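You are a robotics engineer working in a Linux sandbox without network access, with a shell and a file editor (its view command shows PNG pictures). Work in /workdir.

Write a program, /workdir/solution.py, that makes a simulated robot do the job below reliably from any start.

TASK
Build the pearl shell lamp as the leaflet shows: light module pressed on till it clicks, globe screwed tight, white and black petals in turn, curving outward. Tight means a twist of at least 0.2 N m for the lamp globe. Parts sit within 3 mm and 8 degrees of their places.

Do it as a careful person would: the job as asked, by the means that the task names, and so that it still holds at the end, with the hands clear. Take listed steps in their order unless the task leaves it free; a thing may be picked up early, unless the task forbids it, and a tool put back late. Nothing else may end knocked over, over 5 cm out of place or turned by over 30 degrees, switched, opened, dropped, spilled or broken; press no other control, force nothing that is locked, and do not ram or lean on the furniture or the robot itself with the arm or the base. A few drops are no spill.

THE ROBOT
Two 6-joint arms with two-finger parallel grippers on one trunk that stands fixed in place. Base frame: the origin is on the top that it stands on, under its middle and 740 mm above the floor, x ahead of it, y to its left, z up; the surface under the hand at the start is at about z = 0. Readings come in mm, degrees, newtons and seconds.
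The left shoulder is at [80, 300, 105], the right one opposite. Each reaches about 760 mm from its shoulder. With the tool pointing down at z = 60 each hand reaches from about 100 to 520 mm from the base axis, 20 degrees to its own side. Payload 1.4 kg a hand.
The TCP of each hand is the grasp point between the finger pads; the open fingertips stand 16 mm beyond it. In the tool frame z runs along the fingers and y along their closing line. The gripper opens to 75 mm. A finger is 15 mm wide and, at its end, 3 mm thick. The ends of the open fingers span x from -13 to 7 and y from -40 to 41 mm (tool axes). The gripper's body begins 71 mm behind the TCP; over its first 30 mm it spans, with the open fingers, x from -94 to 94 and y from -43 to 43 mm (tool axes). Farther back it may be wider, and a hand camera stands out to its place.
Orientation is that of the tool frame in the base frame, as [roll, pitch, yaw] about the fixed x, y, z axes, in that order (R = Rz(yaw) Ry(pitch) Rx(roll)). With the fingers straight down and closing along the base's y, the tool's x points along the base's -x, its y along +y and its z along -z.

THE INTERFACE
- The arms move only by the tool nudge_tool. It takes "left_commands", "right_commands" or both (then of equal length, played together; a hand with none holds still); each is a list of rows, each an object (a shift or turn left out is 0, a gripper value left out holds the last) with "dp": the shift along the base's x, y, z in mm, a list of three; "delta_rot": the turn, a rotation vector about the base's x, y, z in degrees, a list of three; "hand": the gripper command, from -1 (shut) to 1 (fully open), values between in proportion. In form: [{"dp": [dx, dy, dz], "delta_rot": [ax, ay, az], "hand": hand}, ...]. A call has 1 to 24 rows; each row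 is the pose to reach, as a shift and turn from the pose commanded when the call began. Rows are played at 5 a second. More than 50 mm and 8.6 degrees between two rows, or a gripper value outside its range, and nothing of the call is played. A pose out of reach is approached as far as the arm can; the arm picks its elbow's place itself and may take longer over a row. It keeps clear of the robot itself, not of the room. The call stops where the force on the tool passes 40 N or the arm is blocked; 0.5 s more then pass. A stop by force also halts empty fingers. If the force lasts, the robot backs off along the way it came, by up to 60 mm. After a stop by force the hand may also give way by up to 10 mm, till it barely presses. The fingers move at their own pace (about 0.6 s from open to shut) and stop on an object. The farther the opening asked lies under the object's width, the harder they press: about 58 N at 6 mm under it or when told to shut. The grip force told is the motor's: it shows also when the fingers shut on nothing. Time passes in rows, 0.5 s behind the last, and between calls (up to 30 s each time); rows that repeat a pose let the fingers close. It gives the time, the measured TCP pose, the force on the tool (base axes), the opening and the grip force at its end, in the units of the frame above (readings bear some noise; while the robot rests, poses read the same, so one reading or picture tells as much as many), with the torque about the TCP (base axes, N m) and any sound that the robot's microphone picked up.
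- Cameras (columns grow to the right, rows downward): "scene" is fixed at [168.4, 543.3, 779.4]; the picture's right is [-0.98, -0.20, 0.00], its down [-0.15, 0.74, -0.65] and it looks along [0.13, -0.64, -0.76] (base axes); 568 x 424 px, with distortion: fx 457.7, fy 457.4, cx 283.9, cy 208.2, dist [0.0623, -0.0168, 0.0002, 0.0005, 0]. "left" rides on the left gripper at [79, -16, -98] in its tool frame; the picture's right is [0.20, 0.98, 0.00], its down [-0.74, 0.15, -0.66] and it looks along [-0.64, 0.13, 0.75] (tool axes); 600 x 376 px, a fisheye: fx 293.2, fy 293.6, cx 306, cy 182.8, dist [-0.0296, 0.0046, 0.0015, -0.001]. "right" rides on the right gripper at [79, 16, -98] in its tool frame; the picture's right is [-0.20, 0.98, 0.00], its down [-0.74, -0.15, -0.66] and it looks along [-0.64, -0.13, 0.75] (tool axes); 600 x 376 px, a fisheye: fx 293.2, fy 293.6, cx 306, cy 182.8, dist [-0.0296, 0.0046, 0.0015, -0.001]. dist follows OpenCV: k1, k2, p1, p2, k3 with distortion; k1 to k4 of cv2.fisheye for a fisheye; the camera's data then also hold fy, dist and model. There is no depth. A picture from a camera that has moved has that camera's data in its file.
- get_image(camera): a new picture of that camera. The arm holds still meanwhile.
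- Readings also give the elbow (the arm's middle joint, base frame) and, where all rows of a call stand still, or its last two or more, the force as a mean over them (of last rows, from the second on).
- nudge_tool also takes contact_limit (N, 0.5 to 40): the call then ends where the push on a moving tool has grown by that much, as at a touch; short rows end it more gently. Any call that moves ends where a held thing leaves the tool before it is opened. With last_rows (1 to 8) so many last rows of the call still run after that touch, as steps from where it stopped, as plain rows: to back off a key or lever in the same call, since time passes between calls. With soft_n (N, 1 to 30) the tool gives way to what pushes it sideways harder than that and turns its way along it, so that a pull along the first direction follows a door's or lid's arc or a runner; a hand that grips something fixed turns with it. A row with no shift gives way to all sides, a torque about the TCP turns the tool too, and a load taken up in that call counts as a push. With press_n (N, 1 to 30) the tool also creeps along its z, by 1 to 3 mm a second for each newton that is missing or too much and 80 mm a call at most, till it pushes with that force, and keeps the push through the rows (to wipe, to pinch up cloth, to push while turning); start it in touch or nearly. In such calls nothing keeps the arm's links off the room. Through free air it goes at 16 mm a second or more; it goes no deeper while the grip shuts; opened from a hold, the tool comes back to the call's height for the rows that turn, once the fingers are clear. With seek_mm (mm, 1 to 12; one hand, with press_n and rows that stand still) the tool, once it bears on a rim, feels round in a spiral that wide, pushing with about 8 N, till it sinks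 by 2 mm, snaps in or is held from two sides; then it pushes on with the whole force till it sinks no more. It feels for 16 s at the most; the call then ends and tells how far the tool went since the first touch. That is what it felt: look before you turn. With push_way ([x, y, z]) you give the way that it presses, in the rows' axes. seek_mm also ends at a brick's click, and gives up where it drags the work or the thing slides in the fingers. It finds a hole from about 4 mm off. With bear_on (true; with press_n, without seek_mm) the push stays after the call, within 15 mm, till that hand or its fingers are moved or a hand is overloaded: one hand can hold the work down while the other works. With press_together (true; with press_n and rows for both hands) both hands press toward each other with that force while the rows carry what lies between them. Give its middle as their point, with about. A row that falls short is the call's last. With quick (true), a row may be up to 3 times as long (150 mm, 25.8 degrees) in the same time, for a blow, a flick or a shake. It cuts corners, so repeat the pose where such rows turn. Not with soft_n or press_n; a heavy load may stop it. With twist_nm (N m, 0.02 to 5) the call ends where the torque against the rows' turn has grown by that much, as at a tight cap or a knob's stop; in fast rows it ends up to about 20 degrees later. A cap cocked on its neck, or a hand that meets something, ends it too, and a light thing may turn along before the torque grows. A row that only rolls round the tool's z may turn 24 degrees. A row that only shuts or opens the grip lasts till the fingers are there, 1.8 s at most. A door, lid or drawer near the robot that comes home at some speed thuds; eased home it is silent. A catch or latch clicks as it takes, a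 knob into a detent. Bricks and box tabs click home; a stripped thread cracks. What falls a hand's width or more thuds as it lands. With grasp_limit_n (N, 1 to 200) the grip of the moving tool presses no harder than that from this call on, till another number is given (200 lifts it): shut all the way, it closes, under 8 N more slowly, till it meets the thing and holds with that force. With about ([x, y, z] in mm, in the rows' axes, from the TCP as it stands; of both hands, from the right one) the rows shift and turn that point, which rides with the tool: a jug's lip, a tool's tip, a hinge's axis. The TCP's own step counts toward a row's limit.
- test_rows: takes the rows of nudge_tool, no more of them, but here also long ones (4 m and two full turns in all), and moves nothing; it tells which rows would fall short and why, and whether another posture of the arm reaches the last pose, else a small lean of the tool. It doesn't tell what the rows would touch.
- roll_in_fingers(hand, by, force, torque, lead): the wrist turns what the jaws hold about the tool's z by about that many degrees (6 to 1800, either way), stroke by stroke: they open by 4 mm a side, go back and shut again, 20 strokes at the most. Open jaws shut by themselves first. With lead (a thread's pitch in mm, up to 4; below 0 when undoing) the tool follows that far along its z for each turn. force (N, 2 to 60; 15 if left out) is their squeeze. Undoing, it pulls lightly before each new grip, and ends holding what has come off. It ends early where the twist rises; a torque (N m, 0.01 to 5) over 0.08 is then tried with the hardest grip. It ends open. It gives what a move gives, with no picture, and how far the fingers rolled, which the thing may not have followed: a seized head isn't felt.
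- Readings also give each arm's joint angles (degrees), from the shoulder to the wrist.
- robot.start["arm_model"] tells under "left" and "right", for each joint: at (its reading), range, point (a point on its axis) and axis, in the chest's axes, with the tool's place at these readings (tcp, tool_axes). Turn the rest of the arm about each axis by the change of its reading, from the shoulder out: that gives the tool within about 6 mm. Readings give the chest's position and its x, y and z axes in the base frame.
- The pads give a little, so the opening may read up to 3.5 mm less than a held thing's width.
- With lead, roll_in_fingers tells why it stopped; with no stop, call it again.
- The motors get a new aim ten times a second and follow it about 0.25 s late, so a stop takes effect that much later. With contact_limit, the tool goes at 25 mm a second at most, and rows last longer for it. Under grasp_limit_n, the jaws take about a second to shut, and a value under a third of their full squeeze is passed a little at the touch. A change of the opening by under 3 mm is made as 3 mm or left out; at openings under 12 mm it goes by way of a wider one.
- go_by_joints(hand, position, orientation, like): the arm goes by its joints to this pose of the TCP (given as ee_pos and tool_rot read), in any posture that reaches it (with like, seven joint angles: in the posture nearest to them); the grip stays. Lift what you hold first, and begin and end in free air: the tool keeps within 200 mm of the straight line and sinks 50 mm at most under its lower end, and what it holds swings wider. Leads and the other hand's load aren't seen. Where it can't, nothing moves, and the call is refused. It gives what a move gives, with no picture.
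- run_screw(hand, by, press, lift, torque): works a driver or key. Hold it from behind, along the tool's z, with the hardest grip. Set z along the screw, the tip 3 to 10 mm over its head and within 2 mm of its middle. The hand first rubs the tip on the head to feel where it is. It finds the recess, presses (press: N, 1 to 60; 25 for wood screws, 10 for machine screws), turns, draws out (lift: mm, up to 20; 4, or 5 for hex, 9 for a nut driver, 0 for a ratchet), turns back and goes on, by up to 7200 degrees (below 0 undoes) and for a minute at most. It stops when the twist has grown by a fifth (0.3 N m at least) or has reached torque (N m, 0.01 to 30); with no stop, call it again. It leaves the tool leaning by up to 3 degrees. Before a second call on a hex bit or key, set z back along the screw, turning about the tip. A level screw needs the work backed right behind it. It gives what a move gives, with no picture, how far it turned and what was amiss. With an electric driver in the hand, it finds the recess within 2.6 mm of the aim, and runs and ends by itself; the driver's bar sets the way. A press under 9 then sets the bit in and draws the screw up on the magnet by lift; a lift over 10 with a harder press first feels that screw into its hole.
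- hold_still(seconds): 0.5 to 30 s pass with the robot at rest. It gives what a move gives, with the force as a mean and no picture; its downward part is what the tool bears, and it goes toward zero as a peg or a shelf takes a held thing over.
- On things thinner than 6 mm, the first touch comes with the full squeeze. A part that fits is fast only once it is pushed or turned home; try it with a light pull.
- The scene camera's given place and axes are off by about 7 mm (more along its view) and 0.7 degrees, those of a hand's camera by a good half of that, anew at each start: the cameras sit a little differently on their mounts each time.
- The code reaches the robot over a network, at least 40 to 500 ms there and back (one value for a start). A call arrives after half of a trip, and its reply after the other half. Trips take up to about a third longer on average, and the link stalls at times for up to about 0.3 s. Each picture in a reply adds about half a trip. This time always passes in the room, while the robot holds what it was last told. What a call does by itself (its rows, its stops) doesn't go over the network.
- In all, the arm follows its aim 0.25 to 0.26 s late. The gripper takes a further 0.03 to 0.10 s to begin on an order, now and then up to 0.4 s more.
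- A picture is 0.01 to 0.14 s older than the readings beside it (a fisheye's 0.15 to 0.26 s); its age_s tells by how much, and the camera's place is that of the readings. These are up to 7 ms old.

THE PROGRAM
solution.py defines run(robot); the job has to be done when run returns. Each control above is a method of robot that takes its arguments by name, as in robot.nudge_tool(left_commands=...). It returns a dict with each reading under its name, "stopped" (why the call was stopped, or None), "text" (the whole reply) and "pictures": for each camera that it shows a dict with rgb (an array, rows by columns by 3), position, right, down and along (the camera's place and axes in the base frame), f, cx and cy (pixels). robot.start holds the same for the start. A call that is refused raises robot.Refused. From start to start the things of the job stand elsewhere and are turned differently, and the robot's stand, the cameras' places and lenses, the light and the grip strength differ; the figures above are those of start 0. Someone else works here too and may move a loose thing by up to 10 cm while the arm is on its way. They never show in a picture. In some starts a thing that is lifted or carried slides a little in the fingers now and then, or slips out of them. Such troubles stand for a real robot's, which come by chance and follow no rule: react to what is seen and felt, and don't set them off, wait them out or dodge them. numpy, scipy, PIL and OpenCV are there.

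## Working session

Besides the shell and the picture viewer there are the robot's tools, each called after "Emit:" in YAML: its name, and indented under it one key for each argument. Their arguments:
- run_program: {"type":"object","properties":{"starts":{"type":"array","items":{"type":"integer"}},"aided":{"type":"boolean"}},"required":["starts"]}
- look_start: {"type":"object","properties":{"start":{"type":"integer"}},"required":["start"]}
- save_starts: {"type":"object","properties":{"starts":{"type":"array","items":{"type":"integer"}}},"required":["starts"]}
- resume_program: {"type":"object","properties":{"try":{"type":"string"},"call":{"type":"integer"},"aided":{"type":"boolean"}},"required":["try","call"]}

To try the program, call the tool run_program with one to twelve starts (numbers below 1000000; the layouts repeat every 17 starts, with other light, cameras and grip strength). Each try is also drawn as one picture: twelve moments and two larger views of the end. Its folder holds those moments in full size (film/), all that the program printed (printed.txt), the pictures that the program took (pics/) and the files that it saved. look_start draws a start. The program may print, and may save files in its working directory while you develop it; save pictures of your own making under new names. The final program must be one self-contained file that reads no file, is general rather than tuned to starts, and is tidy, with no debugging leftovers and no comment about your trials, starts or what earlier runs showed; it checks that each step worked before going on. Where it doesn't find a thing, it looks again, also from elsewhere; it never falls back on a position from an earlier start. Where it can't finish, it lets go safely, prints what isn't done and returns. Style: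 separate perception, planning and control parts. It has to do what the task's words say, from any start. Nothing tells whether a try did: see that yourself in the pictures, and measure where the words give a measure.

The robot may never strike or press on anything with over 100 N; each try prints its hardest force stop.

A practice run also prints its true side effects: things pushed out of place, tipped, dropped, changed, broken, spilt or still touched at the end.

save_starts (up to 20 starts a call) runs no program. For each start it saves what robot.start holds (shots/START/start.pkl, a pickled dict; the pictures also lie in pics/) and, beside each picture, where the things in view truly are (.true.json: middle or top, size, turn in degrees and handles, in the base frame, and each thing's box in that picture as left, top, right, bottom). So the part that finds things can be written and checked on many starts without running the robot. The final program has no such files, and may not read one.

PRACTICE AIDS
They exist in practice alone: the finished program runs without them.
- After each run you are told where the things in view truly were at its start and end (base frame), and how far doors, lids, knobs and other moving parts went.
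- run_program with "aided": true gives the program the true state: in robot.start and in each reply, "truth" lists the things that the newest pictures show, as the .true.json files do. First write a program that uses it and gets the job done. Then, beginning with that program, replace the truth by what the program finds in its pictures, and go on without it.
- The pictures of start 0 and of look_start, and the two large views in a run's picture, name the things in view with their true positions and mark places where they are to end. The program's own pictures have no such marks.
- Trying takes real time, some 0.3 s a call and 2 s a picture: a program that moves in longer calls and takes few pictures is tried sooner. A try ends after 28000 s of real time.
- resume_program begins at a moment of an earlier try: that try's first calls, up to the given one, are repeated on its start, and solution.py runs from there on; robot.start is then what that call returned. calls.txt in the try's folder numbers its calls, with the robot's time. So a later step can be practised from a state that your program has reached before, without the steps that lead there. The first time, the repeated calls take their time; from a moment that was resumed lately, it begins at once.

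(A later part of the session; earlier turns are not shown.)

```bash
cd /workdir && cat src/10_geometry.py src/30_room.py
```

```text
"""Builds the pearl shell lamp: battery, light module, globe, white petals, black petals.

Lengths are in mm and angles in degrees. A pose is a 4 x 4 matrix in the base frame.
The file has five parts: geometry, perception, planning, control and the job itself.
"""
import heapq
import itertools
import re
from collections import Counter
from contextlib import suppress
from dataclasses import dataclass, field, replace
from functools import cached_property, lru_cache, partial

import cv2
import numpy as np
from numpy.linalg import inv, norm
from scipy.linalg import block_diag
from scipy.ndimage import binary_fill_holes
from scipy.optimize import least_squares, linear_sum_assignment
from scipy.spatial import cKDTree
from scipy.spatial.distance import cdist
from scipy.spatial.transform import Rotation

# ======================================================================================
# GEOMETRY: poses, the arms' kinematics and the shapes of the things
# ======================================================================================

UP = np.array([0.0, 0.0, 1.0])
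SIDES = {"left": 1.0, "right": -1.0}


def shift(x=0.0, y=0.0, z=0.0):
    """A translation; like turn, it takes arrays and then gives a stack of poses."""
    x, y, z = np.broadcast_arrays(x, y, z)
    pose = np.tile(np.eye(4), x.shape + (1, 1))
    pose[..., :3, 3] = np.stack([x, y, z], -1)
    return pose


def turn(axis, degrees):
    angle = np.radians(degrees)
    i, j = {"x": (1, 2), "y": (2, 0), "z": (0, 1)}[axis]
    pose = np.tile(np.eye(4), np.shape(angle) + (1, 1))
    pose[..., i, i] = pose[..., j, j] = np.cos(angle)
    pose[..., j, i] = np.sin(angle)
    pose[..., i, j] = -np.sin(angle)
    return pose


def make_pose(position, rotation):
    pose = shift(*np.moveaxis(np.asarray(position, float), -1, 0))
    pose[..., :3, :3] = rotation
    return pose


def screw(step):
    """The motion of a six-vector (a shift and a rotation vector), or a stack of them."""
    step = np.asarray(step, float)
    half = Rotation.from_rotvec(step[..., 3:] / 2, degrees=True).as_matrix()
    return make_pose((half @ step[..., :3, None])[..., 0], half @ half)


def unscrew(pose):
    rotation = Rotation.from_matrix(pose[..., :3, :3]).as_rotvec(degrees=True)
    back = Rotation.from_rotvec(-rotation / 2, degrees=True).as_matrix()
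    return np.concatenate([(back @ pose[..., :3, 3:])[..., 0], rotation], -1)


def difference(goal, start):
    """The shift and the turn, both along the base's axes, that take start to goal."""
    rotation = goal[..., :3, :3] @ np.swapaxes(start[..., :3, :3], -1, -2)
    return np.concatenate([goal[..., :3, 3] - start[..., :3, 3],
                           Rotation.from_matrix(rotation).as_rotvec(degrees=True)], -1)


def stepped(pose, step):
    """The reverse of difference."""
    return make_pose(pose[:3, 3] + step[..., :3], screw(step)[..., :3, :3] @ pose[:3, :3])


def apply(pose, points):
    return np.asarray(points, float) @ np.swapaxes(pose[..., :3, :3], -1, -2) + (
        pose[..., None, :3, 3] if pose.ndim > 2 else pose[:3, 3])


def unit(vectors):
    return vectors / np.maximum(norm(vectors, axis=-1, keepdims=True), 1e-9)


def heading(vector):
    return np.degrees(np.arctan2(vector[..., 1], vector[..., 0]))


def angle_between(a, b):
    return np.degrees(np.arccos(np.clip(np.sum(unit(a) * unit(b), -1), -1, 1)))


def wrapped(degrees, period=360.0):
    return (degrees + period / 2) % period - period / 2


JOINT_MIN = np.array([-148.0, -88, 2, -88, 2, -118])
JOINT_MAX = np.array([173.0, 118, 175, 88, 178, 118])
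WRIST_TO_TOOL = shift(166.3, 0, -44) @ turn("y", 90)


def link_poses(side, joints):
    """The frames of the shoulder, the elbow, the forearm's end, the wrist and the tool."""
    q = np.moveaxis(np.asarray(joints, float), -1, 0)
    shoulder = shift(60, 300 * side, 105) @ turn("z", -side * q[0]) @ shift(20) @ turn("y", q[1])
    elbow = shoulder @ shift(z=264) @ turn("y", q[2] - 90)
    forearm = elbow @ shift(245, 0, 60) @ turn("y", q[3])
    wrist = forearm @ shift(74) @ turn("z", side * (q[4] - 90))
    return shoulder, elbow, forearm, wrist, wrist @ turn("x", -side * q[5]) @ WRIST_TO_TOOL


def inverse_kinematics(side, tool):
    """The joint angles for tool poses; NaN where the arm is too short."""
    wrist = tool @ inv(WRIST_TO_TOOL)
    centre = wrist[..., :3, 3] - [60, 300 * side, 105]
    azimuth = heading(centre)
    local = turn("z", -azimuth) @ wrist
    swing = np.degrees(np.arcsin(np.clip(local[..., 1, 0], -1, 1)))
    pitch = (np.degrees(np.arctan2(-local[..., 2, 0], local[..., 0, 0])) + 90) % 360 - 90
    rest = turn("z", -swing) @ turn("y", -pitch) @ local
    roll = np.degrees(np.arctan2(rest[..., 2, 1], rest[..., 1, 1]))
    out = np.hypot(centre[..., 0], centre[..., 1]) - 20 - 74 * np.cos(np.radians(pitch))
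    up = centre[..., 2] + 74 * np.sin(np.radians(pitch))
    upper, lower = 264.0, np.hypot(245, 60)
    cosine = (out ** 2 + up ** 2 - upper ** 2 - lower ** 2) / (2 * upper * lower)
    cosine = np.where(abs(cosine) < 1.02, np.clip(cosine, -1, 1), np.nan)
    bend = np.arccos(cosine)
    lean = np.degrees(np.arctan2(out, up) - np.arctan2(lower * np.sin(bend), upper + lower * cosine))
    elbow = np.degrees(bend + np.arctan2(60, 245))
    return np.stack([-side * azimuth, lean, elbow, pitch - lean - elbow + 90, 90 + side * swing, -side * roll], -1)


def joint_margin(joints):
    """How far the joint that is nearest to its limit is from it."""
    return np.nan_to_num(np.minimum(joints - JOINT_MIN, JOINT_MAX - joints).min(-1), nan=-99.0)




# ======================================================================================
# PLANNING: free space, paths, grasps and the way of each part to the lamp
# ======================================================================================

OPEN = 75.0
PARKED = np.array([-45.0, -30, 97, 70, 90, 0])
JOINT_WEIGHTS = np.array([1.5, 1.3, 1.0, 0.9, 0.9, 0.7])
FAR = 30.0  # clearances beyond this are not told apart

# Bodies are lists of balls: x, y, z, radius.
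ARM_BALLS = [
    np.array([(0, 0, z, 38) for z in (60, 110, 160, 210)] + [(0, 0, 264, 48)]),
    np.array([(x, 0, 60, 38) for x in (20, 70, 120, 170, 210)]),
    np.array([(0, 0, 0, 44), (37, 0, 0, 40)]),
    np.array([(0, 0, 0, 40)])]
BERTH = np.outer([20] * 5 + [48, 48, 42], [0, 0, 0, 1])  # the robot keeps the other arm so far from the lower links
PALM_BALLS = np.array([(x, y, -82, 22) for x in (-76, -45, -14) for y in (-27, 0, 27)]
                      + [(-44, 0, z, 33) for z in (-110, -135)] + [(25, 0, -106, 18), (52, 0, -104, 20)])
BODY_BALLS = np.array(  # the arms' mounts and the mast, with the margin that the robot keeps from them
    [(57, (300 + y) * side, 35, 48) for side in (1, -1) for y in (-68, -34, 0, 34, 68)]
    + [(68, 300, 100, 63), (68, -300, 100, 63), (-2, 0, 42, 60)]
    + [(-4, 0, z, 50) for z in range(70, 700, 35)], float)


@lru_cache(maxsize=64)
def hand_balls(side, gap):
    balls = []
    for z in (14.5, 10, 5, 0, -6, -13, -21, -30, -41, -54):
        back, front, *edges = (np.interp(z, FINGER_SECTIONS[:, 0], column) for column in FINGER_SECTIONS.T[1:])
        size = (edges[2] - edges[1]) / 2
        for x in np.linspace(back + size * 0.6, front - size * 0.8, int((front - back) / (2 * size + 1)) + 2):
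            inner, outer = (np.interp(x, (back, front), pair) for pair in (edges[:2], edges[:1:-1]))
            radius = max((outer - inner) / 2, 0.7 * size)
            balls += [(x, way * (gap / 2 + inner + radius), z, radius) for way in (1, -1)]
    return np.r_[balls, PALM_BALLS, [(*ArmModel.MOUNT * [1, SIDES[side], 1], 16)]]


@lru_cache(maxsize=None)
def part_balls(kind):
    points = thinned(SHAPES[kind].skin, 12.0)
    return np.c_[points, np.full(len(points), 3.0)]


def placed(pose, balls):
    points = apply(pose, balls[:, :3])
    return np.concatenate([points, np.broadcast_to(balls[:, 3:], points.shape[:-1] + (1,))], -1)


def gap_between(balls, others):
    """The least gap between each of several bodies and one other body."""
    flat = balls.reshape(-1, 4)
    gaps = (cdist(flat[:, :3], others[:, :3]) - others[:, 3]).min(1) - flat[:, 3]
    return gaps.reshape(balls.shape[:-1]).min(-1)


@dataclass
class Posture:
    """An arm's joints, the gap of its fingers, and the balls of what it holds, in the tool's frame."""

    joints: np.ndarray
    gap: float = OPEN
    load: np.ndarray = field(default_factory=lambda: np.zeros((0, 4)))


def arm_balls(arm, posture):
    """The balls of the upper arm, of the rest of the arm, and of the hand with its load."""
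    *links, tool = arm.links(posture.joints)
    upper, *lower = (placed(link, balls) for link, balls in zip(links, ARM_BALLS))
    return upper, np.concatenate(lower, -2), placed(tool, np.r_[hand_balls(arm.side, round(posture.gap)), posture.load])


class Room:
    """The free space of one arm among the things and beside the other arm."""

    def __init__(self, world, side, things, other=None):
        self.world, self.side, self.arm = world, side, world.arms[side]
        self.cloud = cKDTree(np.concatenate([[0 * UP]] + [apply(thing.pose, thing.shape.skin) for thing in things]))
        self.height = self.cloud.maxes[2]
        upper, lower, hand = arm_balls(world.arms[other_side(side)], other or Posture(PARKED))
        self.other = np.concatenate([upper, lower, hand], -2).reshape(-1, 4)
        self.bodies = np.r_[BODY_BALLS, np.concatenate([upper, lower + BERTH, hand], -2).reshape(-1, 4)]

    def gaps(self, joints, gap, load=None):
        """For each row of joint angles, how far the arm keeps from the table, the leaflet, the things and the robot."""
        posture = Posture(joints, gap) if load is None else Posture(joints, gap, load)
        upper, lower, hand = arm_balls(self.arm, posture)
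        balls = np.concatenate([upper, lower, hand], 1)
        x, y, z, radius = np.moveaxis(balls, -1, 0)
        table = z - radius + 3 * (radius < 3)
        ahead = np.interp(y, ACROSS, self.world.free_ahead) - x
        leaflet = np.where(z - radius < 290, (ahead + LEAFLET_LEAN * z) * 0.8 - radius, FAR)
        things = np.full(z.shape, FAR)
        for chosen, size in ((radius < 8, 8), (radius >= 8, 45)):
            chosen &= z - radius < self.height + FAR
            things[chosen] = self.cloud.query(balls[chosen][:, :3], distance_upper_bound=FAR + size)[0] - radius[chosen]
        balls = balls[:, upper.shape[1]:]
        near = cdist(self.bodies[:, :3], balls[:, [0, 5, 7, 8, -1], :3].reshape(-1, 3)).min(1) < 330
        bodies = gap_between(balls, self.bodies[near]) if near.any() else np.full(len(joints), FAR)
        own = norm(hand[:, :, None, :3] - upper[:, None, :, :3], axis=-1) - hand[:, :, None, 3] - upper[:, None, :, 3]
        barred = cdist(joints, self.world.barred[self.side]).min(1, initial=FAR)
        berth = gap_between(np.concatenate([upper, lower + BERTH], 1), self.other)
        return np.minimum(np.c_[table.min(1), leaflet.min(1), things.min(1), bodies, own.min((1, 2)), barred, berth], FAR)

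    def clearance(self, joints, gap, load=None):
        return self.gaps(joints, gap, load).min(1)

    def free(self, joints, least, gap, load=None):
        """Which of many rows of joint angles leave this much clearance."""
        chunks = [self.clearance(joints[first:first + 50], gap, load) for first in range(0, len(joints), 50)]
        return np.concatenate([[], *chunks]) > least

    def wariness(self, joints):
        """A cost for each row of joint angles that grows with the steps that have failed near it."""
        return 2 * np.nan_to_num(np.exp(-(cdist(joints, self.world.mishaps[self.side]) / 15) ** 2)).sum(1)

    def costs(self, stations, least=0.0):
        """The cost of each candidate that has to pass all stations, each of tool poses and a gap.

        It rises steeply before the joints' limits, the stretched arm and the least clearance.
        """
        joints = [self.arm.joints_for(tools) for tools, _ in stations]
        margin = np.min([joint_margin(q) for q in joints], 0)
        elbow = np.nan_to_num(np.min([q[:, 2] for q in joints], 0))
        room = np.where((margin > 1.5) & (elbow > 21), FAR, -np.inf)
        for q, (_, gaps) in zip(joints, stations):
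            gaps = np.broadcast_to(gaps, room.shape)
            for gap in np.unique(gaps):
                chosen = (gaps == gap) & (room > least)
                if chosen.any():
                    room[chosen] = np.minimum(room[chosen], self.clearance(q[chosen], gap))
        cost = (np.interp(margin, (1.5, 4, 8, 16, 40), (12, 3, 1, 0.5, 0.2))
                + np.interp(room - least, (0, 2, 3, 5, 10, 30), (16, 6, 3, 1.5, 0.7, 0.2))
                + np.interp(elbow, (21, 28, 40, 55), (12, 3, 1, 0))
                + np.max([self.wariness(q) for q in joints], 0))
        return np.where(room > least, cost, np.inf)

    def path(self, start, goal, gap, load=None):
        """Joint angles to pass on the way from start to goal, or None."""
        ends = np.array([start, goal])
        tools = self.arm.tool(ends)
        nodes = [ends, self.arm.joints_for(tools @ shift(z=-50))]
        nodes += [self.arm.joints_for(shift(z=rise) @ tools) for rise in (40, 90, 160)]
        for posture in ([-25, 95, 70, 90], [-10, 70, 75, 90], [-50, 110, 60, 90]):
            nodes.append(np.c_[ends[:, 0], [posture] * 2, ends[:, 5]])
        random = np.random.default_rng(0)
        for extra, care in ((0, 1 / 8), (0, 1 / 25), (40, 1 / 25), (150, 1 / 25)):
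            nodes.append(start + random.random((extra, 1)) * (goal - start) + random.normal(0, 25, (extra, 6)))
            points = np.concatenate(nodes)
            points = np.r_[ends, points[2:][joint_margin(points[2:]) > 3]]
            gaps = self.gaps(points, gap, load)
            room = np.maximum(gaps.min(1, keepdims=True), np.minimum(gaps, 4))
            usable = (gaps.min(1) > 8) | (np.arange(len(points)) < 2)
            way = self.shortest_way(points[usable], room[usable], partial(self.passable, gap, load, care))
            if way is not None:
                return way
        return None

    @staticmethod
    def shortest_way(points, room, passable):
        queue, reached = [(0.0, 0.0, 0, [])], set()
        lengths = cdist(points * JOINT_WEIGHTS, points * JOINT_WEIGHTS) + 5
        for _ in range(600):
            if not queue:
                break
            _, length, node, way = heapq.heappop(queue)
            if node in reached or way and not passable(points[[way[-1], node]], room[[way[-1], node]]):
                continue
            if node == 1:
                return points[way[1:] + [1]]
            reached.add(node)
            for onward in set(range(len(points))) - reached:
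                total = length + lengths[node, onward]
                heapq.heappush(queue, (total + lengths[onward, 1] * (onward != 1), total, onward, way + [node]))
        return None

    def passable(self, gap, load, care, ends, room):
        """Whether a straight move of the joints keeps well clear; from tight ends, what is asked grows with care."""
        travel = 7 * norm((ends[1] - ends[0]) * JOINT_WEIGHTS)
        share = np.linspace(0, 1, int(travel / 20) + 3)[1:-1, None]
        needed = np.minimum(room[0] + share * travel * care, room[1] + (1 - share) * travel * care) - 1
        joints = ends[0] + share * (ends[1] - ends[0])
        return all((self.gaps(joints[k::3], gap, load) > np.minimum(needed[k::3], 20)).all()
                   for k in (1, 0, 2) if len(share) > k)


def other_side(side):
    return "right" if side == "left" else "left"


def nearer_first(point):
    return sorted(SIDES, key=lambda side: -SIDES[side] * point[1])
```

```bash
cd /workdir && cat src/40_control.py
```

```text
# ======================================================================================
# CONTROL: moving a hand, and the skills built on that
# ======================================================================================

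ROWS_PER_CALL, ROW_SHIFT, ROW_TURN = 24, 40.0, 7.4
FRICTION = np.array([0.04, 0.14, 0.03, 0.38, 0.38, 0.38])  # how far each joint trails its aim
STIFFNESS = np.array([350.0, 350, 350, 18, 14, 12])  # of the joints, in N m per radian
HARDEST_GRIP = 200
CAUGHT = 5.0  # the depth at which a round part can no longer miss its seat
PROBE = 11.0  # how far outside its slot a petal first touches the base
TWIST = 0.3  # in N m beyond the twist of the free thread


class Trouble(Exception):
    """A step has not gone as planned."""


class Stopped(Trouble):
    """A move has ended early."""


class Hand:
    """One arm with its gripper and its camera. Tool poses are true ones; joint angles are readings."""

    def __init__(self, robot, arm, heard):
        self.robot, self.arm, self.side = robot, arm, arm.side
        self.read(robot.start)
        self.aim, self.bias, self.opening, self.heard = self.joints, np.zeros(6), OPEN, heard

    def read(self, reply):
        self.joints = inverse_kinematics(self.arm.sign, read_pose(reply, self.side))
        self.gap = reply[self.side + "_finger_gap"]
        self.twist = reply[self.side + "_moment"][2]

    @property
    def tool(self):
        return self.arm.tool(self.joints)

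    def poses(self, joints):
        return link_poses(self.arm.sign, joints)[-1]

    def play(self, rows, **options):
        """Runs through rows of joint angles, with more rows between those that lie far apart."""
        if not np.isfinite(rows).all():
            raise Trouble(f"the {self.side} arm is too short for a move")
        filled, rows = [], list(np.clip(rows, JOINT_MIN + 0.5, JOINT_MAX - 0.5))
        for start, end in zip([self.aim, *rows], rows):
            poses = self.poses(np.linspace(start, end, 9))
            steps = difference(poses[1:], poses[:-1])
            count = 8 * max(norm(steps[:, :3], axis=1).max() / ROW_SHIFT, norm(steps[:, 3:], axis=1).max() / ROW_TURN)
            filled += list(np.linspace(start, end, int(count) + 2)[1:])
        for chunk in np.array_split(np.array(filled), -(-len(filled) // ROWS_PER_CALL)):
            commands = [{"dp": step[:3].tolist(), "delta_rot": step[3:].tolist(), "hand": 2 * self.opening / OPEN - 1}
                        for step in difference(self.poses(chunk), self.poses(self.aim))]
            try:
                reply = self.robot.nudge_tool(**{self.side + "_commands": commands}, **options)
            except self.robot.Refused as refusal:
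                raise Trouble(f"a move of the {self.side} arm was refused: {refusal}") from refusal
            self.read(reply)
            self.heard += re.findall("snap|pop|thud|crack", str(reply.get("heard")))
            short = re.search(r"out of reach[^\n;]*", reply["text"])
            if reply["stopped"] or short:
                self.aim = self.joints
                raise Stopped(f"the {self.side} arm stopped: {reply['stopped'] or short.group()}")
            self.aim = chunk[-1]

    def levers(self, joints, point):
        """For each joint, how it moves a point of the tool, in metres per radian."""
        tools = self.arm.tool(joints + np.r_[np.zeros((1, 6)), 0.01 * np.eye(6)])
        points = apply(tools, [apply(inv(tools[0]), point)])[:, 0]
        return (points[1:] - points[0]) / 1000 / np.radians(0.01)

    def deflection(self, joints, point, force):
        """How far the joints have to be aimed beyond their places to push on a point of the tool with a force."""
        return np.degrees(self.levers(joints, point) @ force / STIFFNESS)

    def give(self, point):
        """By how many millimetres a newton lifts this point of the tool."""
        return 1000 * np.sum(self.levers(self.joints, point)[:, 2] ** 2 / STIFFNESS)

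    def glide(self, tool, pace=15.0, hold=3, push=None):
        """Goes straight to a tool pose; push is a point and the force to put on it there."""
        goal = self.arm.joints_for(tool)
        if not joint_margin(goal) > -1:
            raise Trouble(f"the {self.side} arm can't reach its goal")
        start, end = self.poses([self.joints, goal])
        step = difference(end, start)
        count = int(max(norm(step[:3]) / pace, norm(step[3:]) / min(pace, 6))) + 1
        shares = np.minimum(np.arange(1, count + hold + 1) / count, 1)
        rows = inverse_kinematics(self.arm.sign, stepped(start, shares[:, None] * step))
        lead = FRICTION * np.clip((goal - self.joints) / 0.1, -1, 1)
        self.play(rows + lead + self.bias + (self.deflection(goal, *push) if push else 0))

    def settle(self, tool, tries=3):
        """Comes to rest in free air at a pose, and learns how far the arm sags there."""
        for _ in range(tries):
            self.glide(tool)
            if norm(difference(tool, self.tool) * [1, 1, 0.6, 1.5, 1.5, 1]) < 1.3:
                break
            self.bias = self.bias + 0.4 * (self.arm.joints_for(tool) - self.joints)

    def rest(self, rows, **options):
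        with suppress(Stopped):
            self.play([self.aim] * rows, **options)

    def open(self, gap):
        self.opening = float(min(gap, OPEN))
        self.rest(3)

    def shut(self, force):
        """Shuts the fingers and waits till they rest."""
        self.opening = 0.0
        for rows in (5, 2, 2, 2):
            before = self.gap
            self.rest(rows, grasp_limit_n=force)
            if abs(self.gap - before) < 0.3:
                break

    def fingers_in(self, view):
        return [(finger, inv(view.pose) @ self.tool) for finger in finger_shapes(self.gap)]

    def picture(self):
        return View(self.arm, self.robot.get_image(camera=self.side)["pictures"][self.side], self.gap)

    def look(self):
        view = self.picture()
        view.mask_fingers()
        view.even_light()
        return view


def insert(hand, load, mouth, entry):
    """Sets a held part into its seat; mouth is its pose as it begins to enter. Tells how deep it went."""
    grasp = inv(load.pose)

    def place():
        return (inv(mouth) @ hand.tool @ load.pose)[:3, 3]

    def go(goal, force, share=1.0, pace=2.0):
        pose = entry.pose(mouth, goal, share)
        hand.glide(pose @ grasp, pace, push=(pose[:3, 3], mouth[:3, :3] @ force))

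    hand.settle(entry.pose(mouth, entry.landing + 7 * UP) @ grasp)
    go(entry.landing, np.zeros(3))
    way, pull = entry.way, 0.0
    for step in range(10):
        before = place()
        if before[2] < -CAUGHT or way * before[0] > 7 or pull > 3 and before[2] < 2 - CAUGHT:
            break
        go(before + [1.5 * way * (step > 0), 0, -1.5], np.array([way * pull, 0, -1.5]))
        if step > 0 and way * (place() - before)[0] < 1:
            pull = min(pull + 1.2, 4.8)
    go(place() - 3 * UP, -UP, 0)
    stalls = 0
    while place()[2] > 0.7 - entry.depth and stalls < 1 + (place()[2] < -CAUGHT):
        before = place()
        go(before * [1, 1, 0] + max(before[2] - 5, -entry.depth - 1) * UP, -(1 + 2 * stalls) * UP, 0)
        stalls += place()[2] > before[2] - 1
    return -place()[2]


class Watch:
    """One hand's camera following the petal that the other holds. Places are in the frame of the slot's mouth."""

    def __init__(self, world, watcher, holder, mouth):
        self.world, self.watcher, self.holder, self.mouth = world, watcher, holder, mouth
        load = world.loads[holder.side]
        self.held = replace(load, doubt=load.doubt + covariance([4, 4, 4, 1.5, 1.5, 1.5], inv(load.pose)))
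        self.camera = None

    def aim(self, view, lamp):
        """Notes where the camera is, by the lamp's pose in its picture."""
        self.camera = self.world.base.pose @ inv(lamp) @ view.pose

    def look(self, pressed=False, view=None):
        """The place of the petal's foot. A pressing arm bends unseen by its readings, so that look isn't kept."""
        held, holder, world = self.held, self.holder, self.world
        if pressed:
            held = replace(held, doubt=held.doubt + covariance([0.8, 0.8, 1.8, 0.5, 0.5, 0.3], np.eye(4)))
        else:
            held.doubt = held.doubt + covariance([0.5, 0.5, 0.5, 0.3, 0.3, 0.3], shift(z=30))
        others = [(thing.shape, thing.pose) for thing in [world.base] + world.fitted]
        others += [(finger, holder.tool) for finger in finger_shapes(holder.gap)]
        others = [(shape, inv(self.camera) @ pose) for shape, pose in others]
        seen = held.follow(view or self.watcher.look(), inv(holder.tool) @ self.camera, others)
        if not (held.fills(holder.gap) and (seen or pressed)):
            raise Trouble(f"the {held.kind} can't be seen over its slot")
        return (inv(self.mouth) @ holder.tool @ held.pose)[:3, 3]

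    def touched(self, miss):
        """Takes in that the foot was seen so much too low when it touched the base's top."""
        held = self.held
        up = np.r_[(self.holder.tool @ held.pose)[2, :3], 0, 0, 0]
        gain = held.doubt @ up / (up @ held.doubt @ up + 1.5 ** 2)
        held.pose, self.mouth = held.pose @ screw(gain * miss), shift(z=(up @ gain - 1) * miss) @ self.mouth


def plant(hand, watch, entry):
    """Feels a held petal into its slot, with a look after each move. Tells how deep it went.

    The tab's lowest corner first touches the base's top, which shows how far off it is seen. It is then set down
    till it sinks into the slot, hops along that to its end, and is pushed home upright.
    """
    mirror, give = np.array([entry.way, 1, 1]), hand.give(watch.mouth[:3, 3])
    top = -apply(entry.pose(np.eye(4), np.zeros(3)), oblong(-7.5, 7.5, -2, 2, 0))[:, 2].min()

    def tool(place, share):
        return entry.pose(watch.mouth, mirror * place, share) @ inv(watch.held.pose)

    def hover(place):
        for _ in range(2):
            hand.settle(tool(place, 1), tries=1)
            if norm(mirror * watch.look() - place) < 2.5:
                break

    def push(place, share, force):
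        hand.glide(tool(place - force * give * UP, share), 2.5)
        return mirror * watch.look(pressed=True)

    x, y, _ = mirror * entry.landing
    hover([x, PROBE, top + 4])
    for low in (top - 3.5, top - 7.5, top - 11.5):
        place = push([x, PROBE, low], 1, 2)
        if place[2] > low + 1:
            break
    hand.glide(shift(z=6) @ hand.tool, 4, hold=0)
    watch.touched(np.clip(0.9 * (top - place[2]), -4, 4))
    aims = y + np.linspace(-3, 3, 31)
    chances = np.exp(-((aims - y) / 2.1) ** 2)
    for back in (0, 0, 1.5, 0, 2.5):
        aim = aims[chances.argmax()]
        hover([x - back, aim + 0.5, top + 4])
        place = push([x - back, aim, top - 3.5], 1, 2)
        if place[2] < top - 1.6:
            break
        chances *= np.prod([1 - 0.7 * np.exp(-((aims - tried) / 0.7) ** 2) for tried in (aim, place[1])], 0)
    else:
        return 0.0
    place, lift = push(place + [1, -0.5, -2], SIDE_LEAN, 1.5), -0.3 - 0.6 * give
    for _ in range(6):
        if place[2] < -3.2 or place[0] > 3 or place[2] > 1.2 and place[0] > 0 or lift > 1.5:
            break
        hop = place + [np.clip(4 - place[0], 2.5, 4.5), 0, 0]
        hand.glide(tool(hop + lift * UP, SIDE_LEAN), 6, hold=1)
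        before, place = place, push(hop - 1.5 * UP, SIDE_LEAN, 1.5)
        lift += 0.8 * (place[0] < before[0] + 1.2)
    stalls = 0
    for _ in range(7):
        goal = np.maximum(place * [0.6, 0.6, 1] + [2 * (place[2] > -5), 0, -5], -entry.depth - 1)
        before, place = place, push(goal, 0, 2 + 2 * stalls)
        stalls += place[2] > before[2] - 0.7
        if place[2] > -1.5 or place[2] < 2.5 - entry.depth or stalls > (place[2] < -5):
            break
    return -place[2]


def press(hand, tool):
    """Presses down with the fingertips, harder and harder, till something clicks."""
    tip, earlier = apply(tool, -FINGERTIP[:3, 3]), len(hand.heard)
    hand.settle(shift(z=6) @ tool)
    hand.glide(tool, pace=2)
    for force in range(8, 50, 5):
        hand.glide(shift(z=-0.4 * force) @ tool, push=(tip, -force * UP))
        if "snap" in hand.heard[earlier:]:
            break
    hand.glide(shift(z=10) @ tool, pace=8)


def turn_stroke(hand, stroke, force, split=1):
    """Grips at the first of these tool poses, turns through them, lets go and comes back.

    Gives the share of the stroke that was turned, and whether the twist rose; split slows it by so many times.
    """
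    rows = hand.arm.joints_for(shift(z=np.linspace(0, -len(stroke) / 10, len(stroke))) @ stroke) + hand.bias
    hand.glide(stroke[0])
    hand.shut(force)
    held = abs(hand.gap - ROUND_PARTS["globe"][0]) < 5
    try:
        if held:
            hand.play(np.concatenate([np.linspace(a, b, split + 1)[1:] for a, b in zip(rows, rows[1:])]), twist_nm=TWIST)
        resisted = held and -hand.twist > TWIST + 0.1
    except Stopped:
        resisted = True
    reached = norm(rows - hand.joints, axis=1).argmin()
    hand.open(OPEN)
    hand.play(rows[reached::-1])
    if not held:
        raise Trouble("the globe is not between the fingers")
    return reached / (len(rows) - 1), resisted
```

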